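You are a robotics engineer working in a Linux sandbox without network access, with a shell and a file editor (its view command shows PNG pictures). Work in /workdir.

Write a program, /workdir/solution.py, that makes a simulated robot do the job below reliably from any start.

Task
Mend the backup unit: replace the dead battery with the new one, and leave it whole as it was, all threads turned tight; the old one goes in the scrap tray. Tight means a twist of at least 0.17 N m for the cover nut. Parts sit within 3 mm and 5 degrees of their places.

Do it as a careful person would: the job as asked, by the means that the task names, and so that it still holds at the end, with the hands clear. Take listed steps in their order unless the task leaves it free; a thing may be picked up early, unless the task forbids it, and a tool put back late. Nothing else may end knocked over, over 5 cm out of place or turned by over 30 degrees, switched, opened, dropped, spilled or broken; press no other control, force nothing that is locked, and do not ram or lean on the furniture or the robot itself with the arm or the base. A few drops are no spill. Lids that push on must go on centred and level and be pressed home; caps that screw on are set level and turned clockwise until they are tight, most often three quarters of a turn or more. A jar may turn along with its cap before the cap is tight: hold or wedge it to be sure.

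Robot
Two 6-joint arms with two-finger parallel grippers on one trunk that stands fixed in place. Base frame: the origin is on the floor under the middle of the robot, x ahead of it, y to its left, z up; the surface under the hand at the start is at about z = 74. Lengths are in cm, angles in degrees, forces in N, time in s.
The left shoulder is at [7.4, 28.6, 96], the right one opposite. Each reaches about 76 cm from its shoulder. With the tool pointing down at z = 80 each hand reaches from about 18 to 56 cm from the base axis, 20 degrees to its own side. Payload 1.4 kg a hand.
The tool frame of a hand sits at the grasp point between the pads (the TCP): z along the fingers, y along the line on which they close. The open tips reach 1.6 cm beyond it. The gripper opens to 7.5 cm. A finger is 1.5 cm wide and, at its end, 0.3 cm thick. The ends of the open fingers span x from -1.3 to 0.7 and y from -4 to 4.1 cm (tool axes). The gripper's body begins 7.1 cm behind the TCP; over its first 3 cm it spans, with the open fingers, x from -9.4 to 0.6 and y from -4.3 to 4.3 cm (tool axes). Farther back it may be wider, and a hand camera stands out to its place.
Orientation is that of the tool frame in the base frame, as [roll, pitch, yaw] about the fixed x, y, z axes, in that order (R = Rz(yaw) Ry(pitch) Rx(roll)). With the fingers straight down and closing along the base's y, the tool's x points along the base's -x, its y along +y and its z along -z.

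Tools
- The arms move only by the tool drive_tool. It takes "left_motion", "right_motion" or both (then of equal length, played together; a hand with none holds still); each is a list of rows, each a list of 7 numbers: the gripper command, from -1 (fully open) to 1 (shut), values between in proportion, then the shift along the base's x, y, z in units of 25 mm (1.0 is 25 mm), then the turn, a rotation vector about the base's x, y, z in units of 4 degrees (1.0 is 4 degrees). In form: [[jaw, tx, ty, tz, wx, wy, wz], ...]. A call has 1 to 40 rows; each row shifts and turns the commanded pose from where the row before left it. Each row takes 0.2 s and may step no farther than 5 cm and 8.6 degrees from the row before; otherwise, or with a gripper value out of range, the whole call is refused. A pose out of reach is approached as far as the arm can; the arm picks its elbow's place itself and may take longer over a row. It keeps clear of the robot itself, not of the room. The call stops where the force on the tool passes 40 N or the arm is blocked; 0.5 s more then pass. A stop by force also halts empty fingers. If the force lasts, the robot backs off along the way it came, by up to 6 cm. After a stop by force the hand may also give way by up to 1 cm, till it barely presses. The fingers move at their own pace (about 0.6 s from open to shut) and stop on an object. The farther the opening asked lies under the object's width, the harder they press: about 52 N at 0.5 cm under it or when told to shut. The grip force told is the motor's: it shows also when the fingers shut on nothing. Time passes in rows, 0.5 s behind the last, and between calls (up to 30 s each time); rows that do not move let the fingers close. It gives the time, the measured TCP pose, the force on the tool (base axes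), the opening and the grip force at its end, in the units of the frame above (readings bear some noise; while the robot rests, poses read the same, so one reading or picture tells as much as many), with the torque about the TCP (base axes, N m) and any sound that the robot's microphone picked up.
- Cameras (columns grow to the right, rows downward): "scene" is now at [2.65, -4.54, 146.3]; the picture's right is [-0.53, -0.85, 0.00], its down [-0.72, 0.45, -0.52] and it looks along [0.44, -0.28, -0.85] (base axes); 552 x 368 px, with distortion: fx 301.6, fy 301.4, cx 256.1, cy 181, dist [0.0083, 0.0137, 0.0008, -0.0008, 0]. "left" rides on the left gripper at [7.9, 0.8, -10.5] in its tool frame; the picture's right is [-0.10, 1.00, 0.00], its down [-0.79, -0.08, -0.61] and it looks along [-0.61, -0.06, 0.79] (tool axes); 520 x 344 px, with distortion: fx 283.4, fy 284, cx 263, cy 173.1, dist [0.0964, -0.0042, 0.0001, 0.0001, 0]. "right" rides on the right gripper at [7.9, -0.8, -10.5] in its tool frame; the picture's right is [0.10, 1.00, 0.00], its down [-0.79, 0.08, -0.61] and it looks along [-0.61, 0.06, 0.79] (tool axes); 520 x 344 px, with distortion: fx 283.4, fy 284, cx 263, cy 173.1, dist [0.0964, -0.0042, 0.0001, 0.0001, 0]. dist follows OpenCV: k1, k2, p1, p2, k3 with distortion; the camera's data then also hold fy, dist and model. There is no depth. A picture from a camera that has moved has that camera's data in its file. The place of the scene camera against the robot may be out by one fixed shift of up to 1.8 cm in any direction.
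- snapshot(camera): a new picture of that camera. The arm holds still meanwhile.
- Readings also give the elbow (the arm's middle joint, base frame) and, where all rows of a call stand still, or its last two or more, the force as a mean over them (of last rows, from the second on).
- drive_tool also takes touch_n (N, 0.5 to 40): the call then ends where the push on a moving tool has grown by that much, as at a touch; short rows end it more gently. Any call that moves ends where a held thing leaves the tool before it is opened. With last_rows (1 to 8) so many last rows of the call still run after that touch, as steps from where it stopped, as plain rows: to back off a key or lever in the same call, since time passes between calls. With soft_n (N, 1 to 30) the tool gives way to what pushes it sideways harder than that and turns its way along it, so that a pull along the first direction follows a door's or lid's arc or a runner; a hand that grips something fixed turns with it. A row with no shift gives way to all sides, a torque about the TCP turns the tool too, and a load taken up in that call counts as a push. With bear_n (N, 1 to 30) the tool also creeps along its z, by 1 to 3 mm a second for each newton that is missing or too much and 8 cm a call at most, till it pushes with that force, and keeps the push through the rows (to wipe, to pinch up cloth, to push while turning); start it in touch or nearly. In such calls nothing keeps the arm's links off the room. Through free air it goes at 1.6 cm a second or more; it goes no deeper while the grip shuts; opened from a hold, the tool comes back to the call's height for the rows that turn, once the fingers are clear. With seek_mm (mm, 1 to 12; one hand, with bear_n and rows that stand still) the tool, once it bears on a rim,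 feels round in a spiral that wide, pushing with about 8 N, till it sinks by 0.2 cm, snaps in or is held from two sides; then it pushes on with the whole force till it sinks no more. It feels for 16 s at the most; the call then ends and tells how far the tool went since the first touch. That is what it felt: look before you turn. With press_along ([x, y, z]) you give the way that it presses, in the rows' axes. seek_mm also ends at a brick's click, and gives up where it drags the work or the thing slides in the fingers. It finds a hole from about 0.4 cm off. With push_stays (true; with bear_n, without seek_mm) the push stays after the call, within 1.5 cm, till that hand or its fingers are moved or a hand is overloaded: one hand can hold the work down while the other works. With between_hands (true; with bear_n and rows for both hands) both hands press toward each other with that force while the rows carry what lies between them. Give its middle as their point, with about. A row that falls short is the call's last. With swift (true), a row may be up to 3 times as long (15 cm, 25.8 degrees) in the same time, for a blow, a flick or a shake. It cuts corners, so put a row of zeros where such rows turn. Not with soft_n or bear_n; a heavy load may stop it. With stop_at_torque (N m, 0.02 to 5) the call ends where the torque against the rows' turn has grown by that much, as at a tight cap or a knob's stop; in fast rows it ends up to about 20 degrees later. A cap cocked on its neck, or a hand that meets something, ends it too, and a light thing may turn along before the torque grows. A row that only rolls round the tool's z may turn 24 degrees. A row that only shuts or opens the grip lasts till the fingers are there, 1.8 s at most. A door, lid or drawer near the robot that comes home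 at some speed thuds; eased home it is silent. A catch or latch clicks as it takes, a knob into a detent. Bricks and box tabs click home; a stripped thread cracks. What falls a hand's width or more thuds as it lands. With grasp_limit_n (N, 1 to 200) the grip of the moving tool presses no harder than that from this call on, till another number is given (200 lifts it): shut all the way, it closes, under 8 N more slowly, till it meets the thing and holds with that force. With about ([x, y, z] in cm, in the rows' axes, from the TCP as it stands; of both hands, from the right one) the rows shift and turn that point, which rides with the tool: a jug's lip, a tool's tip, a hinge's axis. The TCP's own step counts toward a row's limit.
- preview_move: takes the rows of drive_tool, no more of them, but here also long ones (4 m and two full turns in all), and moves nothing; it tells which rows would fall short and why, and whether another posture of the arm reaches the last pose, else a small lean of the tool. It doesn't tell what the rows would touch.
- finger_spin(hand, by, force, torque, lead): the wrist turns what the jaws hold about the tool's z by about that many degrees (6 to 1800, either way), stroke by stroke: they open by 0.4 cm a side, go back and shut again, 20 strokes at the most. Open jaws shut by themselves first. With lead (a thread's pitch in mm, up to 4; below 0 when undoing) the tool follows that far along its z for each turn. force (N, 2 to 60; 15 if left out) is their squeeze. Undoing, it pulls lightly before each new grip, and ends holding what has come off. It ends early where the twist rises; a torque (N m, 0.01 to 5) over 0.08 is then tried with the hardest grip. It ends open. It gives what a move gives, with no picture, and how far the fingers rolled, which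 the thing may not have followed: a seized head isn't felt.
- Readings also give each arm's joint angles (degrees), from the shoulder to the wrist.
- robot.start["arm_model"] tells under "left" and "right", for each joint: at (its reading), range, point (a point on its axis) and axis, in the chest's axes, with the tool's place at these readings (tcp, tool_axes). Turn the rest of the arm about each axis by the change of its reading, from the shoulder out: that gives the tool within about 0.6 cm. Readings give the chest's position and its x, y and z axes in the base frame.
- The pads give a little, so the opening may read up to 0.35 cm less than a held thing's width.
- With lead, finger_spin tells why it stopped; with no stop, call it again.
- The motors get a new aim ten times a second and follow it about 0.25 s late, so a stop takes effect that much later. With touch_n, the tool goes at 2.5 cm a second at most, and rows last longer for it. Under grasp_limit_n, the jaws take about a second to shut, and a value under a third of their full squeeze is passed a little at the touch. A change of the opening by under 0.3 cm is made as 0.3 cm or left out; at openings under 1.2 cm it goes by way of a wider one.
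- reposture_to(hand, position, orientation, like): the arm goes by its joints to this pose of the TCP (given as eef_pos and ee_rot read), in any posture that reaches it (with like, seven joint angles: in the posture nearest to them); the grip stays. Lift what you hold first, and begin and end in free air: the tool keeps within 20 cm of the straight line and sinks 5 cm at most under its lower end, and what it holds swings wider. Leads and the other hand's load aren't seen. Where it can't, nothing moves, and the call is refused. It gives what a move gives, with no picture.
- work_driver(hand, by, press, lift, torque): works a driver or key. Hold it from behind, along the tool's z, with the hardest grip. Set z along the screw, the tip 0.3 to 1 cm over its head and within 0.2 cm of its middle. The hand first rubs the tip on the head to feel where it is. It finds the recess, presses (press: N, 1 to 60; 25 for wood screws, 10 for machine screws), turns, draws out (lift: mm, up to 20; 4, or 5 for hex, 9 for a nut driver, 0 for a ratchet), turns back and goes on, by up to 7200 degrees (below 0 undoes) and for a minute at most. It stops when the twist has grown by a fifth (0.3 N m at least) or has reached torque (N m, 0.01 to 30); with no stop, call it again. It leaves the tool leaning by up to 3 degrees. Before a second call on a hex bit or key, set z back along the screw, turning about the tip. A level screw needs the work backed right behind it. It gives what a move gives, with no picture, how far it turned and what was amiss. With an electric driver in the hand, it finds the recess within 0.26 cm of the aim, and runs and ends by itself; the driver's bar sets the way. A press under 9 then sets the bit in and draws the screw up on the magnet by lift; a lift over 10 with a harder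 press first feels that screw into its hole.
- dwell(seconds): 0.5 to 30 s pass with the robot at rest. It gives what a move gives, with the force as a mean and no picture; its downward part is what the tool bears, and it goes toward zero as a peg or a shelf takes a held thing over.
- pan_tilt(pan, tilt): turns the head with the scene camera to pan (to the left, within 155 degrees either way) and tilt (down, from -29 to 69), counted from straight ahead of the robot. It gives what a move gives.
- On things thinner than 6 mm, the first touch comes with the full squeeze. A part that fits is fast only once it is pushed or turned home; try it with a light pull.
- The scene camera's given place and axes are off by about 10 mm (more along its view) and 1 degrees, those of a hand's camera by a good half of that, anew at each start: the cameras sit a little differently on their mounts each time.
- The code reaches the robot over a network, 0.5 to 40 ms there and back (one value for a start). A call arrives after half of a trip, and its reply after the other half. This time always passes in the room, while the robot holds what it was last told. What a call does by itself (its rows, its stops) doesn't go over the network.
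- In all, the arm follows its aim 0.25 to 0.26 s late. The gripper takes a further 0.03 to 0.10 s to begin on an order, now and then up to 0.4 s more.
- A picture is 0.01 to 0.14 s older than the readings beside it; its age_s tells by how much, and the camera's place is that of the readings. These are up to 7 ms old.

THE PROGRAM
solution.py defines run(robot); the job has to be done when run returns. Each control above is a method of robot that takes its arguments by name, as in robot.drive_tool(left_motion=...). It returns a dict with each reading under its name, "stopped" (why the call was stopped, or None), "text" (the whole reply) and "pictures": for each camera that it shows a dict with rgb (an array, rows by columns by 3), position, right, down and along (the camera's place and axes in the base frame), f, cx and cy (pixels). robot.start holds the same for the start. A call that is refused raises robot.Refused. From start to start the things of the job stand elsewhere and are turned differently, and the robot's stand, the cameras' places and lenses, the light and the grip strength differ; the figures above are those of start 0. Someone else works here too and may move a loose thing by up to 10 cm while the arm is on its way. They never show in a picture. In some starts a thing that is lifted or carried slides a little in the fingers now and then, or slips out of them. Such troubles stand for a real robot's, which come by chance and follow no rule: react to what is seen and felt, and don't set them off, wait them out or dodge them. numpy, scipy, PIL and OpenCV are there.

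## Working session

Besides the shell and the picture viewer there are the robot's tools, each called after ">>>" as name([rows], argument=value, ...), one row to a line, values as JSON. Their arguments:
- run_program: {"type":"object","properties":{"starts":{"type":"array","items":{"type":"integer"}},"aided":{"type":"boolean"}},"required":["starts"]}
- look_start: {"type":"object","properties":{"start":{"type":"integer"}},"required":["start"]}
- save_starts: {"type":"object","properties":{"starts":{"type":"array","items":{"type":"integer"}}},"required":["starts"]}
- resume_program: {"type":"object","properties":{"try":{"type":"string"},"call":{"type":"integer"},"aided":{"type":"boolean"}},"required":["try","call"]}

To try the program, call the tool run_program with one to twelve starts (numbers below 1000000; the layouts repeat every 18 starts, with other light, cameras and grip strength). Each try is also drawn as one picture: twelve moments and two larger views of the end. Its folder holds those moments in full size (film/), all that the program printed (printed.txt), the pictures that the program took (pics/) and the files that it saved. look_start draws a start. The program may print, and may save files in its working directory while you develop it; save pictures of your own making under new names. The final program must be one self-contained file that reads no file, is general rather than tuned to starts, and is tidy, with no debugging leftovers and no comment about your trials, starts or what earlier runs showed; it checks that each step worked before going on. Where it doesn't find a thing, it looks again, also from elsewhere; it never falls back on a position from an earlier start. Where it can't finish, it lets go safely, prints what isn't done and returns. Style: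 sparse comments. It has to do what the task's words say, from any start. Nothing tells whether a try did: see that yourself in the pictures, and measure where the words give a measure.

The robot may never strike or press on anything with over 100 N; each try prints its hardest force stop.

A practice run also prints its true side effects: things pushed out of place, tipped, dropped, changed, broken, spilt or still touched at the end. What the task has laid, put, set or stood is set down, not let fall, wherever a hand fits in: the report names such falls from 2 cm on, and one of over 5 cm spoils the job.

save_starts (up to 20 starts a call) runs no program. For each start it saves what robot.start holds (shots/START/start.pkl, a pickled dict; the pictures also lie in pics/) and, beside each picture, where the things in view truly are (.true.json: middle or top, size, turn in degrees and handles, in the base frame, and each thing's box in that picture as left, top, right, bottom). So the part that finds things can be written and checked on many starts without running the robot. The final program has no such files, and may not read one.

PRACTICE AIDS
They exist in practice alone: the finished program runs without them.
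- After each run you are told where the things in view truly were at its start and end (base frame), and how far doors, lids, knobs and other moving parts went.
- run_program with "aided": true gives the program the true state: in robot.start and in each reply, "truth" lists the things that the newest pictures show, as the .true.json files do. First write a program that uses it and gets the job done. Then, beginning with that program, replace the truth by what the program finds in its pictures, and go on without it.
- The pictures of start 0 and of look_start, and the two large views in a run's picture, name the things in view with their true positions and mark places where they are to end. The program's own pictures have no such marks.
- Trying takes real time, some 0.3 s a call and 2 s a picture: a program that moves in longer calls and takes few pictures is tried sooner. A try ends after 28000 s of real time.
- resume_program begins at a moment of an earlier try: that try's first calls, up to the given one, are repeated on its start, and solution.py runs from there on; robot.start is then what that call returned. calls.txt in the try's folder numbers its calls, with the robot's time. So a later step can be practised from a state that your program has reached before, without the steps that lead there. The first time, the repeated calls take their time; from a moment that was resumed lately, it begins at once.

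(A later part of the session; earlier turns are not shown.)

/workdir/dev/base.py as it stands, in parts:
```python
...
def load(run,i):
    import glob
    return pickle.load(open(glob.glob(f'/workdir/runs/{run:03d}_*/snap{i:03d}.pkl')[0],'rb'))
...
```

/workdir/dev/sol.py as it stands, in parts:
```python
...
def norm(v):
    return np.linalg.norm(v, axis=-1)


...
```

```bash
cd /workdir && cat src/c_vision.py
```

```text
# ---------------------------------------------------------------- shapes and their outlines

class Shape:
    """Coloured boxes and upright cylinders, with sample points along their edges."""

    def __init__(self, origin=(0, 0, 0), step=0.3):
        self.origin, self.step = np.array(origin, float), step
        self.boxes, self.cylinders = np.zeros((0, 9), 'f4'), np.zeros((0, 8), 'f4')
        self.edges = np.zeros((0, 11))  # point, direction, outward, rounding, weight

    def _edge(self, a, b, outward, rounding, weight, step):
        n = max(1, round(norm(b - a) / (step or self.step)))
        rows = [[*(a + u * (b - a)), *unit(b - a), *outward, rounding, weight] for u in (np.arange(n) + 0.5) / n]
        self.edges = np.vstack([self.edges, rows])

    def box(self, x, y, z, colour, rounding=0.0, weight=1.0, step=None):
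        low, high = np.sort([x, y, z]).T - self.origin
        self.boxes = np.vstack([self.boxes, [*low, *high, *colour]]).astype('f4')
        thin = high - low < 0.05
        for k, si, sj in itertools.product(range(3), (-1, 1), (-1, 1)):
            i, j = (k + 1) % 3, (k + 2) % 3
            if not weight or thin[k] or (thin[i] and si < 0) or (thin[j] and sj < 0):
                continue
            outward = np.zeros(3)
            outward[i], outward[j] = si, sj
            a = (low + high) / 2 + outward * ((high - low) / 2 - rounding)
            b = a.copy()
            a[k], b[k] = low[k] + rounding, high[k] - rounding
            self._edge(a, b, outward, rounding, weight, step)
        return self

    def cylinder(self, x, y, radius, z, colour, weight=1.0, step=None):
        low, high = np.array([[x, y, z[0]], [x, y, z[1]]]) - self.origin
        self.cylinders = np.vstack([self.cylinders, [*low[:2], radius, low[2], high[2], *colour]]).astype('f4')
        if weight:
            tall = z[1] - z[0] > 0.05
            spokes = rz(np.linspace(0, 360, max(10, int(6.3 * radius / (step or self.step))), False))
            for centre in (low, high) if tall else (high,):
                rows = [[*(centre + radius * R[:, 0]), *R[:, 1], *R[:, 0], 0, weight] for R in spokes]
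                self.edges = np.vstack([self.edges, rows])
            for a, b in ((low, high), (high, low)) if tall else ():
                self._edge(a, b, np.zeros(3), radius, weight, step)
        return self

    def plus(self, other, shift):
        both = Shape()
        both.boxes = np.vstack([self.boxes, other.boxes + [*shift, *shift, 0, 0, 0]]).astype('f4')
        both.cylinders = np.vstack([self.cylinders,
                                    other.cylinders + [*shift[:2], 0, shift[2], shift[2], 0, 0, 0]]).astype('f4')
        both.edges = np.vstack([self.edges, other.edges + [*shift, *np.zeros(8)]])
        return both

    def blocks(self):
        """The eight corners of a box round each piece."""
        bounds = [b[:6].reshape(2, 3).T for b in self.boxes]
        bounds += [[(x - r, x + r), (y - r, y + r), (z0, z1)] for x, y, r, z0, z1 in self.cylinders[:, :5]]
        return np.array([list(itertools.product(*b)) for b in bounds], float)

    def cast(self, eye, rays):
        """Depth, colour and face number of what each ray meets first."""
        rays, eye = np.where(np.abs(rays) < 1e-7, 1e-7, rays).astype('f4'), eye.astype('f4')
        B, C = self.boxes, self.cylinders
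        ends = [((B[:, i] - eye[i]) / rays[:, i, None], (B[:, 3 + i] - eye[i]) / rays[:, i, None]) for i in range(3)]
        near = np.array([np.minimum(*e) for e in ends])
        box_in, box_out = near.max(0), np.min([np.maximum(*e) for e in ends], 0)
        dx, dy = eye[0] - C[:, 0], eye[1] - C[:, 1]
        a, b = (rays[:, :2] ** 2).sum(1)[:, None], rays[:, :1] * dx + rays[:, 1:2] * dy
        root = np.sqrt(np.maximum(b * b - a * (dx * dx + dy * dy - C[:, 2] ** 2), 0))
        z0, z1 = (C[:, 3] - eye[2]) / rays[:, 2:], (C[:, 4] - eye[2]) / rays[:, 2:]
        wall, cap = (-b - root) / a, np.minimum(z0, z1)
        enter = np.hstack([box_in, np.maximum(wall, cap)])
        leave = np.hstack([box_out, np.minimum((root - b) / a, np.maximum(z0, z1))])
        enter[(enter >= leave) | (enter < 0)] = np.inf
        rows, first = np.arange(len(rays)), enter.argmin(1)
        depth = enter[rows, first]
        axis = np.hstack([(near[1] == box_in) + 2 * (near[2] == box_in), 2 * (cap > wall)])[rows, first].clip(0, 2)
        colour = np.vstack([B[:, 6:], C[:, 5:]])[first] * np.where(axis == 2, 1, 0.7)[:, None]
        colour[np.isinf(depth)] = np.nan
        return depth, colour, np.where(np.isinf(depth), -1, 3 * first + axis)


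def cast(scene, rays):
    """Casts rays from the origin on a list of (shape, pose); faces of the first shape are under 3000."""
    depth, colour, face = np.full(len(rays), 1e4), np.full((len(rays), 3), np.nan), np.full(len(rays), -1)
    for i, (shape, T) in enumerate(scene):
        d, c, f = shape.cast(inv(T)[:3, 3], rays @ T[:3, :3])
        m = d < depth
        depth[m], colour[m], face[m] = d[m], c[m], f[m] + 3000 * i
    return depth, colour, face


def sample(image, uv):
    uv = uv.astype('f4')
    return cv2.remap(image, uv[..., 0], uv[..., 1], cv2.INTER_LINEAR, borderMode=cv2.BORDER_REPLICATE)


class Outline:
    """Edge points of a shape, with their direction, outward normal and the colour step across them."""

    def __init__(self, points, along, outward, step, weight):
        self.points, self.along, self.outward, self.step, self.weight = points, along, outward, step, weight
        self.known = np.abs(step).sum(1) > 0


class Match:
    def __init__(self, T, fit, count):
        self.T, self.fit, self.count = T, fit, count


class View:
    """A picture and the pose of its camera. Public methods take poses in the base frame."""

    def __init__(self, picture):
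        self.picture = picture
        self.camera = pose(np.array([picture['right'], picture['down'], picture['along']]).T, picture['position'])
        rgb = picture['rgb'].astype('f4')
        self.smooth, self.log = cv2.GaussianBlur(rgb, (0, 0), 0.7), np.log(rgb + 15)
        self.hidden = np.zeros(rgb.shape[:2], bool)

    def project(self, P):
        p = self.picture
        z = np.maximum(P[..., 2], 1e-3)
        x, y = np.clip(P[..., 0] / z, -2, 2), np.clip(P[..., 1] / z, -2, 2)
        k1, k2, p1, p2, k3 = p['dist']
        r = np.minimum(x * x + y * y, 4)
        g = 1 + r * (k1 + r * (k2 + r * k3))
        return np.stack([(x * g + 2 * p1 * x * y + p2 * (r + 2 * x * x)) * p['f'] + p['cx'],
                         (y * g + p1 * (r + 2 * y * y) + 2 * p2 * x * y) * p['fy'] + p['cy']], -1)

    def shows(self, uv):
        rows, columns = self.hidden.shape
        u, v = np.moveaxis(np.round(uv).astype(int), -1, 0)
        inside = (u > 3) & (u < columns - 4) & (v > 3) & (v < rows - 4)
        return inside & ~self.hidden[v.clip(0, rows - 1), u.clip(0, columns - 1)]

    def _outline(self, scene, frame):
        shape, T = scene[0]
        E, R = shape.edges, T[:3, :3]
        P, along, outward = apply(T, E[:, :3]), E[:, 3:6] @ R.T, E[:, 6:9] @ R.T
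        N = unit(np.cross(P, along))
        facing = (N * outward).sum(1)
        N[facing < 0] *= -1
        corner, rim = np.abs(E[:, 6:9]).sum(1) > 1.9, np.abs(facing) >= 0.999
        P = P + np.where((corner & ~rim)[:, None], unit(outward), N) * E[:, 9:10]
        seen = (P[:, 2] > 2) & self.shows(self.project(P)) & (np.abs((unit(P) * along).sum(1)) < 0.97)
        P, N, E, blunt = P[seen], N[seen], E[seen], (corner & rim)[seen]
        distance = norm(P)
        offset = N * (0.7 * distance / self.picture['f'] + 0.45 * E[:, 9] * blunt)[:, None]
        (d0, c0, f0), (d1, c1, f1) = cast(scene, unit(P - offset)), cast(scene, unit(P + offset))
        room = 0.25 + E[:, 9] + 0.008 * distance
        own = np.where(d0 < d1, f0, f1) < 3000
        keep = (f0 != f1) & (np.abs(np.minimum(d0, d1) - distance) < room)
        keep &= own | (np.abs(np.maximum(d0, d1) - distance) < room)
        keep &= (f0 % 3 != f1 % 3) | (np.abs(d0 - d1) > 0.3) | (c0 != c1).any(1)
        step = c1 - c0
        for inner, outer, sign in ((c0, c1, 1), (c1, c0, -1)):
            hue, open_air = inner - inner.mean(1, keepdims=True), np.isnan(outer[:, 0])
            step[open_air & (inner.max(1) < 90)] = 60 * sign
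            vivid = open_air & (hue.max(1) > 40)
            step[vivid] = -sign * hue[vivid]
        step = np.nan_to_num(step)
        faint = norm(step) < 25
        step[faint] = 0
        weight = E[:, 10] * np.where(faint, 0.4, 1)
        along, R = E[keep, 3:6] @ R.T, frame[:3, :3]
        return Outline(apply(inv(frame), P[keep]), along @ R, N[keep] @ R, unit(step[keep]), weight[keep])

    def _normals(self, outline, T):
        uv = self.project(apply(T, outline.points))
        t = unit(self.project(apply(T, outline.points + 0.02 * outline.along)) - uv)
        n = np.c_[-t[:, 1], t[:, 0]]
        out = self.project(apply(T, outline.points + 0.02 * outline.outward)) - uv
        return uv, n * np.sign((out * n).sum(1))[:, None]

    def _edges(self, outline, T, reach):
        """The picture's edge next to each outline point, its normal and how sure it is."""
        uv, n = self._normals(outline, T)
        s = np.arange(-reach - 0.5, reach + 0.75, 0.5)
        across = uv[:, None] + s[None, :, None] * n[:, None]
        values = sum(sample(self.smooth, across + k * (n[:, None, ::-1] * [1, -1])) for k in (-1, 0, 1)) / 3
        g, s = values[:, 2:] - values[:, :-2], s[1:-1]
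        g = np.where(outline.known[:, None], (g * outline.step[:, None]).sum(2), norm(g))
        peak = np.pad((g[:, 1:-1] >= g[:, :-2]) & (g[:, 1:-1] > g[:, 2:]), ((0, 0), (1, 1)))
        score = peak * np.sqrt(np.maximum(g, 0)) * np.exp(-(s / reach) ** 2)
        rows, j = np.arange(len(g)), score.argmax(1).clip(1, len(s) - 2)
        a, b, c = g[rows, j - 1], g[rows, j], g[rows, j + 1]
        at = s[j] + 0.5 * np.clip((a - c) / np.minimum(2 * (a - 2 * b + c), -1e-6), -1, 1)
        return uv + at[:, None] * n, n, outline.weight * (score.max(1) > 0) * np.clip((b - 2) / 10, 0, 1)

    def _gradients(self, outline, T, n):
        """How far each outline point moves along n in the picture for a small twist of T."""
        P = apply(T, outline.points)
        uv = self.project(P)
        G = np.stack([((self.project(P + 1e-3 * e) - uv) * n).sum(1) * 1e3 for e in T[:3, :3].T], 1)
        return uv, np.c_[G, np.radians(np.cross(outline.points, G))]

    def _scores(self, outline, Ts, width):
        """How well each of the poses Ts puts the outline on colour steps of the expected kind."""
        image = cv2.GaussianBlur(np.sqrt(self.smooth + 10), (0, 0), width / 2)
        k = np.linspace(0, len(outline.points) - 1, min(160, len(outline.points))).astype(int)
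        n, uv = self._normals(outline, Ts[0])[1][k], self.project(apply(Ts, outline.points[k]))
        step = sample(image, uv + width * n) - sample(image, uv - width * n)
        g = np.where(outline.known[k], (step * outline.step[k]).sum(2), 0.5 * norm(step))
        return (np.tanh(g / 2.5) * self.shows(uv)) @ outline.weight[k] / outline.weight[k].sum()

    def _anneal(self, outline_at, prior, spread):
        """Promising poses round the prior, drawn at random and judged in ever sharper pictures."""
        random = np.random.default_rng(0)
        X = np.vstack([np.zeros(6), 1.3 * spread * random.normal(size=(1500, 6))])
        outline = outline_at(prior)
        if len(outline.points) < 8:
            return []
        J = self._gradients(outline, prior, self._normals(outline, prior)[1])[1] * spread
        H, found = J.T @ J / len(J), []
        for width in np.geomspace(np.clip(np.sqrt(np.trace(H)) / 3, 2.5, 11), 1.2, 6):
            score = self._scores(outline, prior @ twist(X), width) - 0.003 * ((X / spread) ** 2).sum(1)
            X = X[np.argsort(-score)[:25]]
            found.append(prior @ twist(X[0]))
            outline = max(outline_at(found[-1]), outline, key=lambda o: len(o.points) >= 8)
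            scatter = np.linalg.inv(H / (0.45 * width) ** 2 + 4 * np.eye(6))
            X = np.vstack([X, np.repeat(X, 24, 0) + spread * random.multivariate_normal(np.zeros(6), scatter, 600)])
        return found[1::2]

    def _refine(self, outline_at, T, prior, spread, reaches):
        W = np.diag(1 / np.array([*spread, 0.2]) ** 2)
        for i, reach in enumerate(reaches):
            if i in (0, len(reaches) - 2):
                outline = outline_at(T)
            if len(outline.points) < 8:
                return Match(T, 0, 0)
            at, n, sure = self._edges(outline, T, reach)
            dark, bleed = np.sign(outline.step.sum(1)), 0
            for _ in range(3):
                uv, J = self._gradients(outline, T, n)
                J, r = np.c_[J, dark], ((at - uv) * n).sum(1)
                w = sure / (1 + ((r - bleed * dark) / (0.25 * reach)) ** 2) ** 2
                x = np.linalg.solve(J.T @ (J * w[:, None]) + W, J.T @ (w * r) - W @ [*untwist(inv(prior) @ T), 0])
                T, bleed = T @ twist(x), x[6]
        match = Match(T, sure @ (np.abs(r - bleed * dark) < 1) / outline.weight.sum(), len(r))
        match.marks, match.r, match.sure = (uv, w > .3 * outline.weight), r - bleed * dark, sure  #DEV
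        return match

    def track(self, shape, T, spread, others=(), frame=None):
        """Fits the shape's pose near T. The spread is that of shifts and turns in the frame."""
        to_camera, spread = inv(self.camera), np.array(spread, float)
        frame = T if frame is None else frame
        prior, inner = to_camera @ frame, inv(frame) @ T
        others = [(s, to_camera @ U) for s, U in others]

        def outline_at(U):
            return self._outline([(shape, U @ inner)] + others, U)

        def merit(match):
            return match.fit * min(1, match.count / 40) - 0.004 * ((untwist(inv(prior) @ match.T) / spread) ** 2).sum()

        starts = [prior, *self._anneal(outline_at, prior, spread)]
        match = max((self._refine(outline_at, start, prior, spread, (5, 3, 2, 2)) for start in starts), key=merit)
        match.T = self.camera @ match.T @ inner
        self.marks = getattr(self, 'marks', []) + [getattr(match, 'marks', ([], []))]  #DEV
        return match

    def flat(self, xs, ys, z):
        """The picture's log colours on a level grid, and where it has any."""
        x, y = np.meshgrid(xs, ys, indexing='ij')
        uv = self.project(apply(inv(self.camera), np.stack([x, y, 0 * x + z], -1)))
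        return sample(self.log, uv), self.shows(uv)

    def likeness(self, shape, T, others=(), alone=False):
        """How well the picture's colours agree with the shape's, 1 at best; alone: beyond what the others explain."""
        scene = [(s, inv(self.camera) @ U) for s, U in [(shape, T), *others]]
        P = apply(scene[0][1], shape.blocks().reshape(-1, 3))
        P = P[:, :2] / np.maximum(P[:, 2:], 1)
        low, high = np.maximum(P.min(0), -1), np.minimum(P.max(0), 1)
        x, y = np.meshgrid(*np.linspace(low - 0.12 * (high - low), high + 0.12 * (high - low), 60).T)
        rays = unit(np.stack([x, y, 0 * x + 1], -1))
        _, colour, face = cast(scene, rays.reshape(-1, 3))
        uv = self.project(rays)
        use = cv2.dilate(((face >= 0) & (face < 3000)).reshape(60, 60).astype('u1'), np.ones((9, 9))) > 0
        use &= self.shows(uv)
        if use.sum() < 200:
            return 0.0

        def agreement(colour):
            a, b = expected(colour[use.ravel()]), sample(self.log, uv)[use]
            a, b = a - a.mean(0), b - b.mean(0)
            return 2 * (a * b).sum() / ((a * a).sum() + (b * b).sum() + 1e-6)

        without = max(0, agreement(cast(scene[1:], rays.reshape(-1, 3))[1])) if alone else 0
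        return (agreement(colour) - without) / (1 - without)

    def search(self, shape, centre, radius, rest, avoid, others, doubt):
        """Looks for the shape within radius of centre; gives pose and likeness.

        rest is its pose over the table, doubt the spread of that in height and tilt."""
        corners = apply(rest, shape.blocks().reshape(-1, 3))
        half = 1.15 * norm(corners[:, :2]).max() + 0.5
        cell, top = max(half / 32, radius / 220), TABLE + np.percentile(corners[:, 2], 70)
        small, large = (np.arange(-n, n + 1) * cell for n in (int(half / cell), int((half + radius) / cell)))
        image, shown = self.flat(centre[0] + large, centre[1] + large, top)
        if shown.sum() < 50:
            return None, 0.0
        image = np.where(shown[..., None], image - np.median(image[shown], 0), 0).astype('f4')
        x, y = combos(small, small)
        eye = self.camera[:3, 3]
        rays = unit(np.c_[x + centre[0], y + centre[1], 0 * x + top] - eye)
        yaws, scores = np.arange(0, 360, 8 if half > 3 else 360), []
        for yaw in yaws:
            colour = cast([(shape, pose(p=-eye) @ standing(*centre[:2], yaw) @ rest)], rays)[1]
            colour = colour.reshape(len(small), len(small), 3)
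            use = cv2.dilate(np.isfinite(colour[..., 0]).astype('f4'), np.ones((7, 7)))
            a = cv2.GaussianBlur(expected(colour), (0, 0), 0.7)
            a = (a - a[use > 0].mean(0)) * use[..., None]
            sums = [cv2.matchTemplate(c, use, cv2.TM_CCORR) for c in (*cv2.split(image), (image ** 2).sum(2))]
            variance = sums[3] - sum(s * s for s in sums[:3]) / use.sum()
            scores.append(2 * cv2.matchTemplate(image, a, cv2.TM_CCORR) / (variance + (a * a).sum()))
        scores, found = np.array(scores), []
        places = centre[:2] + (np.indices(scores[0].shape).transpose(1, 2, 0) - len(scores[0]) // 2) * cell
        scores[:, norm(places - centre[:2]) > radius] = -1
        for place in avoid:
            scores[:, norm(places - place[:2]) < 2.5] = -1
        for _ in range(9 if half > 3 else 3):
            k, i, j = np.unravel_index(scores.argmax(), scores.shape)
            alike = np.cos(np.radians(yaws - yaws[k])) > 0.6
            scores[alike[:, None, None] & (norm(places - places[i, j]) < 0.66 * half)] = -1
            match = self.track(shape, standing(*places[i, j], yaws[k]) @ rest, (2 * cell, 2 * cell, *doubt, 5), others)
            found.append((match.T, self.likeness(shape, match.T, others, True) * min(1, 0.5 + match.fit)))
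        return max(found, key=lambda f: f[1])

    def fit_fingers(self, width, given):
        """The tool's pose in the camera, from the outline of the fingers."""
        steps = np.arange(-1.75, 1.8, 0.25)
        Ts = np.concatenate([[given], given @ pose(p=np.transpose(combos(steps, steps, steps)))])
        start = Ts[self._scores(finger_outline(width, given), Ts, 4).argmax()]
        return self._refine(lambda T: finger_outline(width, T), start, given, (3, 3, 3, 1.2, 1.2, 1.2),
                            (10, 8, 6, 4, 3, 2, 2))

    def hide(self, solids):
        """Marks what lies behind these convex sets of points as not shown."""
        mask = np.zeros(self.hidden.shape, 'u1')
        for points in solids:
            uv = self.project(apply(inv(self.camera), points))
            cv2.fillConvexPoly(mask, cv2.convexHull(np.round(uv).astype('i4')), 1)
        self.hidden |= mask > 0

    def filled(self, other):
        """This view with its hidden parts taken from another picture of the same camera."""
        view = View({**self.picture, 'rgb': np.where(self.hidden[..., None], other.picture['rgb'], self.picture['rgb'])})
        view.camera, view.hidden = self.camera, self.hidden & other.hidden
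        return view

    def hide_fingers(self, width, mount):
        mask = np.zeros(self.hidden.shape, 'u1')
        patches = [[[0.6, -6.5, -6.25], [0.6, 0, -6.25], [0.6, 6.5, -6.25], [0, 5, -9.5], [0, -5, -9.5]]]
        for side in (-1, 1):
            v, y = finger(side, width), side * width / 2
            patches += [[*v, [-7, y, -6]], [*v[3:8], [0.6, y, -6.5]]]
        for patch in patches:
            cv2.fillPoly(mask, [np.round(self.project(apply(mount, patch))).astype('i4')], 1)
        self.hidden = cv2.dilate(mask, np.ones((7, 7), 'u1')) > 0


def expected(colour):
    return np.log(np.where(np.isnan(colour), [120, 140, 125], colour) + 15).astype('f4')


def finger(side, width):
    profile = np.array([[-5.72, 0.275, -4.22], [-1.755, 0.005, 0.15], [-0.49, 0.005, 1.56], [0.535, 0.015, 1.575],
                        [0.6, 0.265, 1.595], [0.61, 0.76, -1.165], [0.64, 2.325, -4.995], [0.7, 2.55, -6.4],
                        [0.3, 2.6, -7.3], [-3, 2.6, -7.3]])
    return (profile + [0, width / 2, 0]) * [1, side, 1]


def finger_outline(width, mount):
    eye, rows = inv(mount)[:3, 3], []
    for side in (-1, 1):
        v = finger(side, width)
        for i, (n, a, b) in enumerate([(14, 0.25, 1), (12, 0, 1), (5, 0, 1), (2, 0, 1), (12, 0, 1), (18, 0, 0.85)]):
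            if i >= 3 or eye[1] * side < width / 2 - 0.3:
                along = unit(v[i + 1] - v[i])
                for u in a + (b - a) * (np.arange(n) + 0.5) / n:
                    p = v[i] + u * (v[i + 1] - v[i])
                    rows.append([p, along, -side * unit(np.cross(p - eye, along)), unit(np.ones(3))])
    return Outline(*np.swapaxes(rows, 0, 1), np.ones(len(rows)))
```

```bash
cd /workdir && python - <<'E'
import json,glob,cv2,numpy as np
fs=sorted(glob.glob('runs/040_start104/pics/*.png'))
print([f.split('/')[-1][:-4] for f in fs])
ims=[]
for f in fs[-9:]:
    j=json.load(open(f[:-4]+'.json')); print(f[-14:], np.round(j['position'],1), np.round(j['along'],2))
    im=cv2.imread(f); im=(255*(im/255.)**.7).astype('u1'); im=cv2.resize(im,(420,278)); 
    if 'scene' not in f: im=np.ascontiguousarray(im[::-1,::-1])
    cv2.putText(im,f.split('/')[-1],(5,16),0,.5,(0,255,255),1); ims.append(im)
cv2.imwrite('tmp/a.png',np.vstack([np.hstack(ims[i:i+3]) for i in (0,3,6)]))
E
head -3 runs/040_start104/calls.txt
```

```text
['000_left', '000_right', '000_scene', '002_scene', '004_left', '009_left', '012_right', '017_right', '019_scene', '022_left', '024_left', '027_left', '030_left', '033_left', '035_left', '038_left', '043_right', '045_right', '048_right', '050_right', '052_right', '055_right', '057_right', '061_right', '067_left', '071_left', '085_left', '091_right']
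/050_right.png [ 47.8 -11.4  91.4] [ 0.22  0.97 -0.04]
/052_right.png [48.4 -9.2 96.6] [ 0.2   0.96 -0.2 ]
/055_right.png [ 46.3 -22.2  93.7] [ 0.8   0.26 -0.54]
/057_right.png [ 54.5 -12.7  86.6] [ 0.83  0.53 -0.2 ]
/061_right.png [58.7  2.1 87.6] [ 0.88 -0.24 -0.4 ]
s/067_left.png [48.8 16.  97.1] [ 0.88 -0.29 -0.38]
s/071_left.png [67.3 16.6 88.7] [ 0.27 -0.8  -0.53]
s/085_left.png [48.8 -3.6 82.6] [ 0.97  0.21 -0.07]
/091_right.png [71.1 -7.9 89. ] [-0.02  0.87 -0.5 ]
1 1.1 s pan_tilt
2 1.1 s snapshot
3 2.1 s drive_tool
```

View /workdir/tmp/a.png

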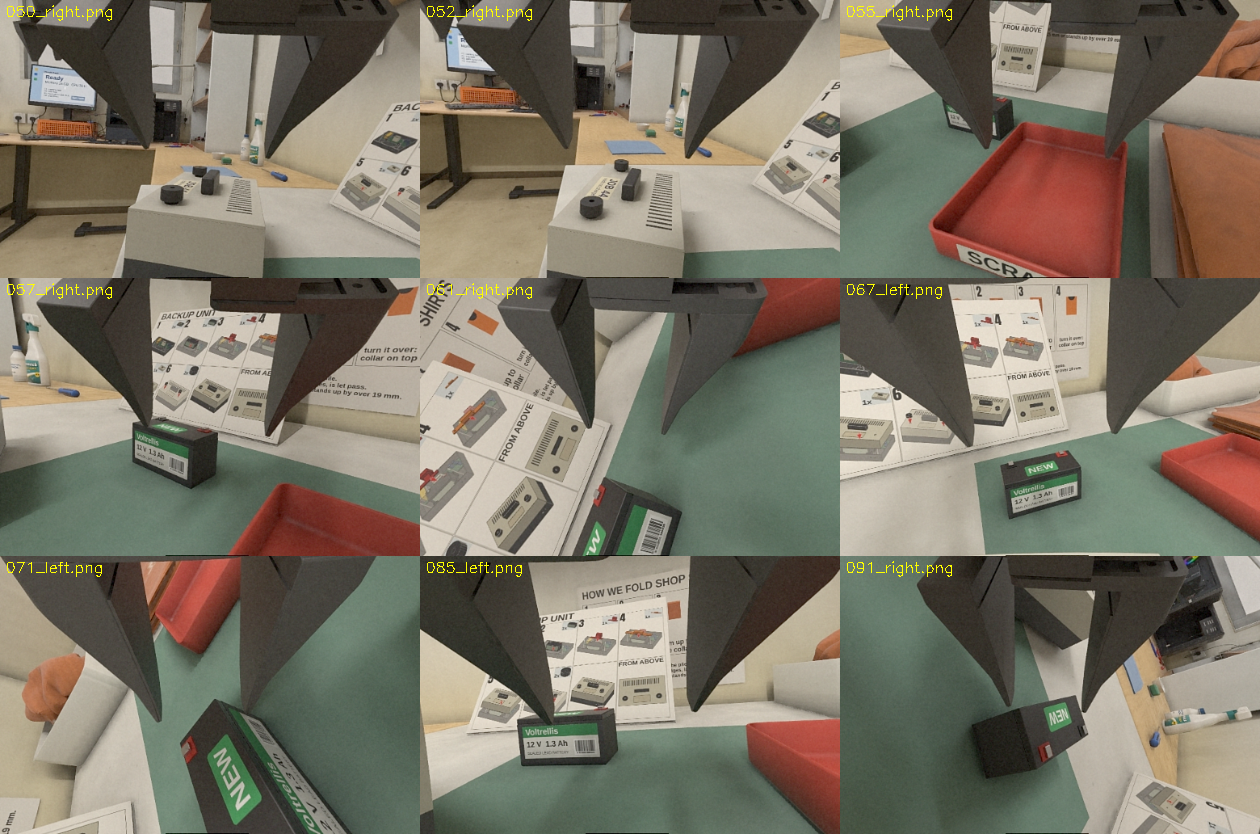

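```bash
cd /workdir && cat > solution.py <<'E'
def run(robot):
    s = robot.start
    for k in ('clock', 'right_eef_pos', 'right_ee_rot', 'right_joint angles', 'right_contact_force', 'right_torque', 'right_width', 'stopped'):
        print(k, s.get(k))
    robot.snapshot(camera='scene'); robot.snapshot(camera='right')
E
```

```text
(no output)
```

>>> resume_program(try="040_start104", call=73)

```text
start 104: the program ran to its end; ended at 156 s after 2 calls; force stops 0; side effects: ups battery is still touched; picture: runs/042_start104/film.png
truly, at the start (base frame, cm): backup unit case middle [55.3, 17.8, 78.9], turned -112.0 degrees; new battery middle [73.0, -1.5, 76.8], turned -92.0 degrees; backup unit cover middle [55.3, 17.8, 81.5], turned -112.0 degrees; cover nut middle [55.1, 25.6, 83.6], turned -112.0 degrees; cover nut middle [49.7, 12.3, 83.6], turned -112.0 degrees; scrap tray top [63.1, -17.1, 74.4], turned -88.0 degrees
truly, at the end (base frame, cm): backup unit case middle [55.3, 17.8, 78.9], turned -112.0 degrees; new battery middle [74.4, 8.5, 76.8], turned -92.0 degrees; backup unit cover middle [55.3, 17.8, 81.5], turned -112.0 degrees; cover nut middle [55.1, 25.6, 83.6], turned -112.0 degrees; cover nut middle [49.7, 12.3, 83.6], turned -112.0 degrees; scrap tray top [63.1, -17.1, 74.4], turned -88.0 degrees; scrap tray middle [63.1, -17.1, 75.7], turned -88.0 degrees; backup unit leaflet middle [100.5, 17.3, 87.3], turned -90.0 degrees
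clock 156.3
right_eef_pos [71.69, 3.16, 78.58]
right_ee_rot [-123.4, -0.3, -43.4]
right_joint angles [26.3, 86.8, 0.0, 29.5, 8.8, 73.3, -101.8]
right_contact_force [-12.5, -6.3, 3.1]
right_torque [0.13, -0.19, 0.02]
right_width 4.56
stopped stopped in row 8 (right hand): the arm was blocked (hand on something outside); the commanded pose is now the measured one
```

>>> resume_program(try="040_start104", call=74)

```text
start 104: the program ran to its end; ended at 164 s after 2 calls; force stops 1, the hardest at 40 N; side effects: white table is still touched; picture: runs/043_start104/film.png
truly, at the start (base frame, cm): backup unit case middle [55.3, 17.8, 78.9], turned -112.0 degrees; new battery middle [73.0, -1.5, 76.8], turned -92.0 degrees; backup unit cover middle [55.3, 17.8, 81.5], turned -112.0 degrees; cover nut middle [55.1, 25.6, 83.6], turned -112.0 degrees; cover nut middle [49.7, 12.3, 83.6], turned -112.0 degrees; scrap tray top [63.1, -17.1, 74.4], turned -88.0 degrees
truly, at the end (base frame, cm): backup unit case middle [55.3, 17.8, 78.9], turned -112.0 degrees; new battery middle [72.8, 6.4, 76.8], turned -101.0 degrees; backup unit cover middle [55.3, 17.8, 81.5], turned -112.0 degrees; cover nut middle [55.1, 25.6, 83.6], turned -112.0 degrees; cover nut middle [49.7, 12.3, 83.6], turned -112.0 degrees; scrap tray middle [63.1, -17.1, 75.7], turned -88.0 degrees; backup unit leaflet middle [100.5, 17.3, 87.3], turned -90.0 degrees; folded orange t-shirt middle [65.7, -42.7, 76.9], turned -89.0 degrees; folded orange t-shirt middle [67.5, -43.4, 74.9], turned -91.0 degrees
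clock 163.8
right_eef_pos [68.66, -1.11, 77.37]
right_ee_rot [-125.7, 4.6, -42.0]
right_joint angles [22.7, 72.6, 0.0, 59.2, -2.6, 67.0, -101.9]
right_contact_force [9.0, 2.0, -3.4]
right_torque [0.72, 1.18, 0.92]
right_width 4.52
stopped stopped in row 36 (right hand): the force on the tool passed its limit at 40 N (the readings are from after the stop); the commanded pose is now the measured one
```

>>> resume_program(try="040_start104", call=76)

```text
start 104: the program ran to its end; ended at 166 s after 2 calls; force stops 2, the hardest at 40 N; side effects: white table is still touched; picture: runs/044_start104/film.png
truly, at the start (base frame, cm): backup unit case middle [55.3, 17.8, 78.9], turned -112.0 degrees; new battery middle [73.0, -1.5, 76.8], turned -92.0 degrees; backup unit cover middle [55.3, 17.8, 81.5], turned -112.0 degrees; cover nut middle [55.1, 25.6, 83.6], turned -112.0 degrees; cover nut middle [49.7, 12.3, 83.6], turned -112.0 degrees; scrap tray top [63.1, -17.1, 74.4], turned -88.0 degrees
truly, at the end (base frame, cm): backup unit case middle [55.3, 17.8, 78.9], turned -112.0 degrees; new battery middle [72.8, 6.4, 76.8], turned -101.0 degrees; backup unit cover middle [55.3, 17.8, 81.5], turned -112.0 degrees; cover nut middle [55.1, 25.6, 83.6], turned -112.0 degrees; cover nut middle [49.7, 12.3, 83.6], turned -112.0 degrees; scrap tray middle [63.1, -17.1, 75.7], turned -88.0 degrees; backup unit leaflet middle [100.5, 17.3, 87.3], turned -90.0 degrees; folded orange t-shirt middle [65.7, -42.7, 76.9], turned -89.0 degrees; folded orange t-shirt middle [67.5, -43.4, 74.9], turned -91.0 degrees
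clock 166.1
right_eef_pos [68.73, -1.22, 77.4]
right_ee_rot [-124.4, 7.4, -42.0]
right_joint angles [22.0, 72.8, 0.0, 59.3, -3.8, 64.7, -99.7]
right_contact_force [5.9, 0.3, -3.5]
right_torque [0.68, 1.03, 0.93]
right_width 4.52
stopped stopped in row 5 (right hand): the force on the tool passed its limit at 40 N (the readings are from after the stop); the commanded pose is now the measured one
```

```bash
cd /workdir && python - <<'E'
import json,glob,cv2,numpy as np
ims=[]
for r in ('042','043','044'):
    fs=sorted(glob.glob(f'runs/{r}_start104/pics/*.png'))[-2:]
    for f in fs:
        j=json.load(open(f[:-4]+'.json')); print(f, np.round(j['position'],1), np.round(j['along'],2))
        im=cv2.imread(f); im=(255*(im/255.)**.7).astype('u1')
        if 'scene' in f: im=im[70:240,170:430]
        im=cv2.resize(im,(520,344),interpolation=cv2.INTER_CUBIC)
        if 'scene' not in f: im=np.ascontiguousarray(im[::-1,::-1])
        cv2.putText(im,r+f.split('/')[-1],(5,16),0,.5,(0,255,255),1); ims.append(im)
cv2.imwrite('tmp/a.png',np.vstack([np.hstack(ims[i:i+2]) for i in (0,2,4)]))
E
```

```text
runs/042_start104/pics/095_scene.png [4.500e+00 1.000e-01 1.469e+02] [ 0.57  0.01 -0.82]
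runs/042_start104/pics/096_right.png [71.6 -8.3 85. ] [-0.01  0.87 -0.49]
runs/043_start104/pics/098_scene.png [4.600e+00 1.000e-01 1.469e+02] [ 0.57  0.01 -0.82]
runs/043_start104/pics/099_right.png [ 69.4 -12.7  83.3] [-0.08  0.89 -0.46]
runs/044_start104/pics/100_scene.png [4.600e+00 1.000e-01 1.469e+02] [ 0.57  0.01 -0.82]
runs/044_start104/pics/101_right.png [ 69.6 -13.1  82.8] [-0.08  0.91 -0.41]
```

View /workdir/tmp/a.png

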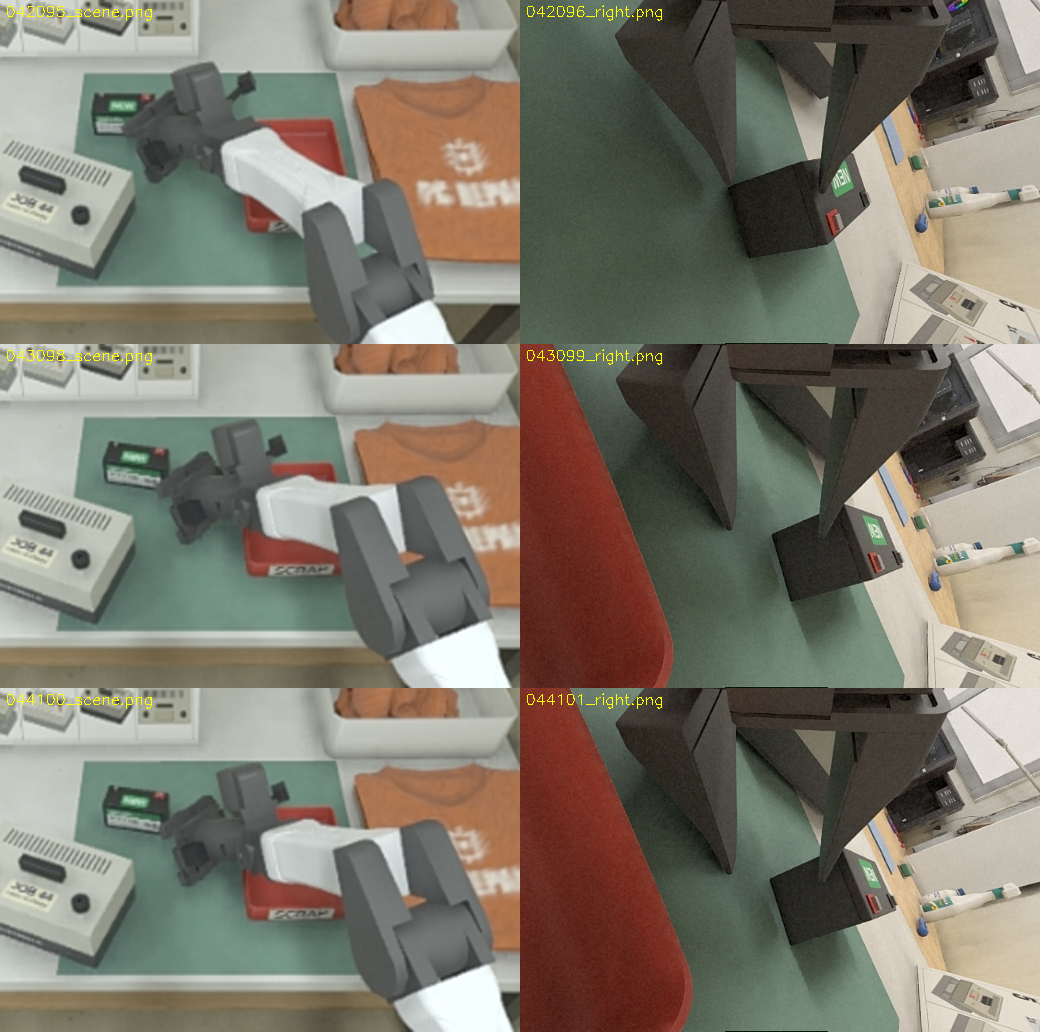

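```bash
cd /workdir && cat > solution.py <<'E'
import numpy as np
from scipy.spatial.transform import Rotation
def run(robot):
    s = robot.start
    def show(t, r): print(t, r['right_eef_pos'], r['right_ee_rot'], r['right_contact_force'], r['right_torque'], r['right_width'], (r['stopped'] or '')[:90])
    R = Rotation.from_euler('xyz', s['right_ee_rot'], degrees=True).as_matrix()
    z = R[:, 2]; h = z * [1, 1, 0]; h /= np.linalg.norm(h)
    def go(d, jaw, n=8): return robot.drive_tool(right_motion=[[jaw, *(np.array(d) / 2.5 / n).round(3).tolist(), 0, 0, 0]] * n)
    show('back along z', go(-3 * z, -0.2))
    show('shut', go([0, 0, 0], 0.6))
    show('up', go([0, 0, 3], 0.6))
    show('open', go([0, 0, 0], -0.2))
    show('up', go([0, 0, 3], -0.2))
E
```

```text
(no output)
```

>>> resume_program(try="040_start104", call=74)

```text
start 104: the program ran to its end; ended at 174 s after 5 calls; force stops 4, the hardest at 40 N; side effects: white table is still touched; picture: runs/045_start104/film.png
truly, at the start (base frame, cm): backup unit case middle [55.3, 17.8, 78.9], turned -112.0 degrees; new battery middle [73.0, -1.5, 76.8], turned -92.0 degrees; backup unit cover middle [55.3, 17.8, 81.5], turned -112.0 degrees; cover nut middle [55.1, 25.6, 83.6], turned -112.0 degrees; cover nut middle [49.7, 12.3, 83.6], turned -112.0 degrees; scrap tray top [63.1, -17.1, 74.4], turned -88.0 degrees
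truly, at the end (base frame, cm): backup unit case middle [55.3, 17.8, 78.9], turned -112.0 degrees; new battery middle [72.8, 6.4, 76.8], turned -101.0 degrees; backup unit cover middle [55.3, 17.8, 81.5], turned -112.0 degrees; cover nut middle [55.1, 25.6, 83.6], turned -112.0 degrees; cover nut middle [49.7, 12.3, 83.6], turned -112.0 degrees; scrap tray middle [63.1, -17.1, 75.7], turned -88.0 degrees; backup unit leaflet middle [100.5, 17.3, 87.3], turned -90.0 degrees; folded orange t-shirt middle [65.7, -42.7, 76.9], turned -89.0 degrees; folded orange t-shirt middle [67.5, -43.4, 74.9], turned -91.0 degrees
back along z [68.6, -1.35, 77.39] [-121.5, 7.0, -41.8] [3.3, -0.1, -2.6] [0.69, 0.93, 0.93] 4.52 stopped in row 6 (right hand): the force on the tool passed its limit at 40 N (the reading
shut [68.07, -1.8, 76.18] [-123.9, 8.6, -42.3] [6.6, 1.1, -3.9] [0.56, 1.37, 0.77] 1.5 
up [68.06, -1.87, 76.15] [-123.1, 11.2, -42.3] [7.7, 2.0, -4.0] [0.59, 1.13, 1.04] 1.5 stopped in row 8 (right hand): the force on the tool passed its limit at 40 N (the reading
open [68.73, -1.49, 77.3] [-121.2, 10.9, -42.1] [12.4, 2.6, -2.7] [0.58, 1.22, 0.63] 4.42 
up [68.74, -1.57, 77.37] [-120.1, 12.8, -42.0] [6.0, 0.1, -3.6] [0.62, 0.86, 1.07] 4.45 stopped in row 8 (right hand): the force on the tool passed its limit at 40 N (the reading
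```

```bash
cd /workdir && cat > solution.py <<'E'
import numpy as np
from scipy.spatial.transform import Rotation
def run(robot):
    s = robot.start
    def show(t, r): print(t, r['right_eef_pos'], r['right_ee_rot'], r['right_contact_force'], r['right_torque'], r['right_width'], (r['stopped'] or '')[:60])
    R = Rotation.from_euler('xyz', s['right_ee_rot'], degrees=True).as_matrix()
    z = R[:, 2]; h = z * [1, 1, 0]; h /= np.linalg.norm(h); side = np.cross([0, 0, 1], h)
    def go(d, jaw=-0.2, n=8, w=(0, 0, 0), **k): return robot.drive_tool(right_motion=[[jaw, *(np.array(d) / 2.5 / n).round(3).tolist(), *(np.array(w) / 4 / n).round(3).tolist()]] * n, **k)
    tip = (R @ [0, 2.25, 1.6]).tolist()
    show('upright', go([0, 0, 0], w=20 * side, about=tip))
    show('up', go([0, 0, 3]))
    show('forward', go(2 * h + [0, 0, 1]))
    show('up', go([0, 0, 3]))
    show('side', go(2 * side + [0, 0, 1]))
    show('up', go([0, 0, 3]))
E
```

```text
(no output)
```

>>> resume_program(try="040_start104", call=74)

```text
start 104: the program ran to its end; ended at 176 s after 6 calls; force stops 1, the hardest at 40 N; side effects: none; picture: runs/046_start104/film.png
truly, at the start (base frame, cm): backup unit case middle [55.3, 17.8, 78.9], turned -112.0 degrees; new battery middle [73.0, -1.5, 76.8], turned -92.0 degrees; backup unit cover middle [55.3, 17.8, 81.5], turned -112.0 degrees; cover nut middle [55.1, 25.6, 83.6], turned -112.0 degrees; cover nut middle [49.7, 12.3, 83.6], turned -112.0 degrees; scrap tray top [63.1, -17.1, 74.4], turned -88.0 degrees
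truly, at the end (base frame, cm): backup unit case middle [55.3, 17.8, 78.9], turned -112.0 degrees; new battery middle [72.8, 6.4, 76.8], turned -101.0 degrees; backup unit cover middle [55.3, 17.8, 81.5], turned -112.0 degrees; cover nut middle [55.1, 25.6, 83.6], turned -112.0 degrees; cover nut middle [49.7, 12.3, 83.6], turned -112.0 degrees; scrap tray top [63.1, -17.1, 74.4], turned -88.0 degrees; scrap tray middle [63.1, -17.1, 75.7], turned -88.0 degrees; backup unit leaflet middle [100.5, 17.3, 87.3], turned -90.0 degrees; folded orange t-shirt middle [65.7, -42.7, 76.9], turned -89.0 degrees
upright [68.83, -0.98, 77.17] [-140.8, 1.7, -43.0] [-7.8, -4.0, 2.6] [0.13, -0.1, 0.05] 4.56 
up [68.27, -1.2, 78.15] [-142.5, 2.3, -43.1] [1.1, 0.4, -1.4] [0.1, -0.01, -0.01] 4.56 
forward [68.26, -1.18, 78.25] [-142.6, 2.3, -43.0] [-0.7, -0.9, -2.8] [0.09, -0.02, 0.06] 4.56 
up [68.15, -1.15, 81.02] [-142.4, 2.2, -43.0] [0.4, -0.2, -2.4] [0.1, -0.02, 0.01] 4.56 
side [66.68, 0.09, 82.24] [-143.1, 2.0, -42.5] [5.8, 1.9, -1.0] [0.0, 0.1, 0.08] 4.56 
up [67.21, 0.43, 87.86] [-140.4, 1.0, -42.4] [-1.1, -0.3, -1.0] [0.07, -0.13, 0.07] 4.56
```

```bash
cd /workdir && cat tmp/h7.py tmp/off.py dev/lay.py | head -70; grep -n "STEP 1 " runs/036_start71/log.txt runs/036_start68/log.txt runs/036_start61/log.txt runs/035_start57/log.txt runs/036_start70/log.txt
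```

```text
from off import *
def loop(j,rng,out):
    b=j.new; true=b.T.copy()
    for k in range(14):
        b.T=true@standing(*rng.normal(size=2)*.2,rng.normal()*.7,0)
        r=j.plan(j.new,j.case) or j.plan(j.new,j.case,(*j.nuts,j.cover,j.bar,j.bridge))
        if r: out.append(show_route(r)); return True
        t=time.time()
        try: a,s,e,after=plan_drag(j.arms,j.terrain(b),b)
        except Trouble as t: out.append(str(t)); return False
        d=untwist(inv(b.T)@after)*rng.uniform(.6,1.05); true=true@standing(d[0]+.3*rng.normal(),d[1]+.3*rng.normal(),d[5]*rng.uniform(.8,1.2)+2*rng.normal(),0)
        out.append(f'drag {a.name} {a.ik(s).round()} {s[:2,3].round()} {(e-s)[:2,3].round(1)} -> {after[:2,3].round(1)} {yaw_of(after):.0f} true {true[:2,3].round(1)} {yaw_of(true):.0f} t{time.time()-t:.0f}')
    return False
for a in sys.argv[1:]:
    st,seed=map(int,a.split(':')); j=job(st); out=[]; ok=loop(j,np.random.default_rng(seed),out); print('==',a,ok); [print('   ',o) for o in out]
from mv import *
from lay import LAY
import sol
sol.log=lambda *a:None
class A(Arm):
    def __init__(s,n):
        s.name=n; s.side=1 if n=='left' else -1; s.offset=np.zeros(6); s.play=np.zeros(6); s.base=np.eye(4); s.load=None; s.raw=HOME
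def view(st):
    if st in (0,1,3,6,7,9,13,16): return snap(f'20:{st}:3')
    if st in (4,12): return snap(f'26:{st}:1')
    v=View(pickle.load(open(f'/workdir/runs/006_start{st}/snap005.pkl','rb'))['pic'])
    v.hide([np.array([[x,s*y,z] for x in (14,34) for y in (38,47) for z in (101,125)],float) for s in (1,-1)]); return v
def job(st):
    j=Job.__new__(Job); j.arms=[A('left'),A('right')]
    j.case,j.tray=Thing('backup unit',CASE),Thing('scrap tray',TRAY)
    j.nuts=[make_nut(f'{side} nut',stud) for side,stud in zip(('left','right'),STUDS)]
    j.cover,j.bar,j.bridge=make_cover(),make_bar(),make_bridge(); j.dead,j.new=make_battery('dead battery',DEAD),make_battery('new battery',NEW)
    for p in (*j.nuts,j.cover,j.bar,j.bridge,j.dead): p.inside=True
    j.things=[j.case,j.tray,*j.nuts,j.cover,j.bar,j.bridge,j.dead,j.new]
    U,N,Tr=(standing(*p) for p in LAY[st]); j.note(j.case,U); j.new.T=N; j.tray.T=Tr
    f=f'/workdir/tmp/ground{st}.pkl'
    if not os.path.exists(f):
        v=view(st); T,s=v.search(CLOSED,U[:3,3],5,np.eye(4),(),(),(.5,1,1)); v.camera[:3,3]-=T[:3,3]-U[:3,3]
        pickle.dump(bare_ground(v,j.placed()),open(f,'wb'))
    j.bare,j.clutter=pickle.load(open(f,'rb')); return j
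from base import *
LAY={0:((49.4,-6.7,-157),(31.5,-49.3,148),(14.4,-50.8,-140)),1:((49.9,37.2,-91),(58.3,1.0,-102),(50.8,-18.9,-72)),2:((50.8,20.7,-62),(56.7,1.4,-100),(41.3,-10.6,-83)),
3:((52.1,17.9,-73),(70.9,-13.6,-85),(50.9,-23.6,-93)),4:((41.5,34.4,-62),(56.4,.7,-168),(40.5,-16.5,-88)),5:((49.9,29.5,-61),(70.7,-4.6,-3),(53.2,-22.2,-122)),
6:((55.4,23.2,-117),(71.9,-11.1,-25),(52.9,-24.1,-107)),7:((49.1,10.2,-73),(73.8,11.2,-47),(70.2,-6.9,-34)),8:((53,13.8,-66),(59.2,-5.5,-91),(44.8,-17.2,-86)),
9:((47.5,28.3,-134),(66.1,-9.1,-129),(60.4,-26.3,-84)),10:((53.8,20.4,-148),(59.6,.3,-72),(42.3,-15.9,-84)),11:((42.2,29.3,-112),(54.7,-5,151),(47.3,-23.1,-67)),
12:((48,23.2,-36),(59.6,-4.9,-94),(50.7,-20.4,-96)),13:((50.9,18.8,-74),(68.5,.2,-119),(60,-21.7,-92)),14:((55.3,17.8,-112),(73,-1.5,-92),(63.1,-17.1,-88)),
15:((46.5,18.6,-97),(69.4,9.7,-44),(66.8,-13,-50)),16:((48.7,30.8,-122),(63.7,-7.1,-77),(47.1,-17.4,-99)),17:((52.5,19.7,-72),(71.9,-8.2,147),(53.6,-26.1,-88))}
def P(x,z=74): return pose(Rz(x[2]),[x[0],x[1],z])
runs/036_start71/log.txt:69:46 89 === STEP 1 bring the new battery within reach cpu 18
runs/036_start68/log.txt:70:46 85 === STEP 1 bring the new battery within reach cpu 18
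runs/036_start61/log.txt:74:49 93 === STEP 1 bring the new battery within reach cpu 19
runs/035_start57/log.txt:69:46 86 === STEP 1 bring the new battery within reach cpu 15
runs/036_start70/log.txt:65:44 80 === STEP 1 bring the new battery within reach cpu 18
```

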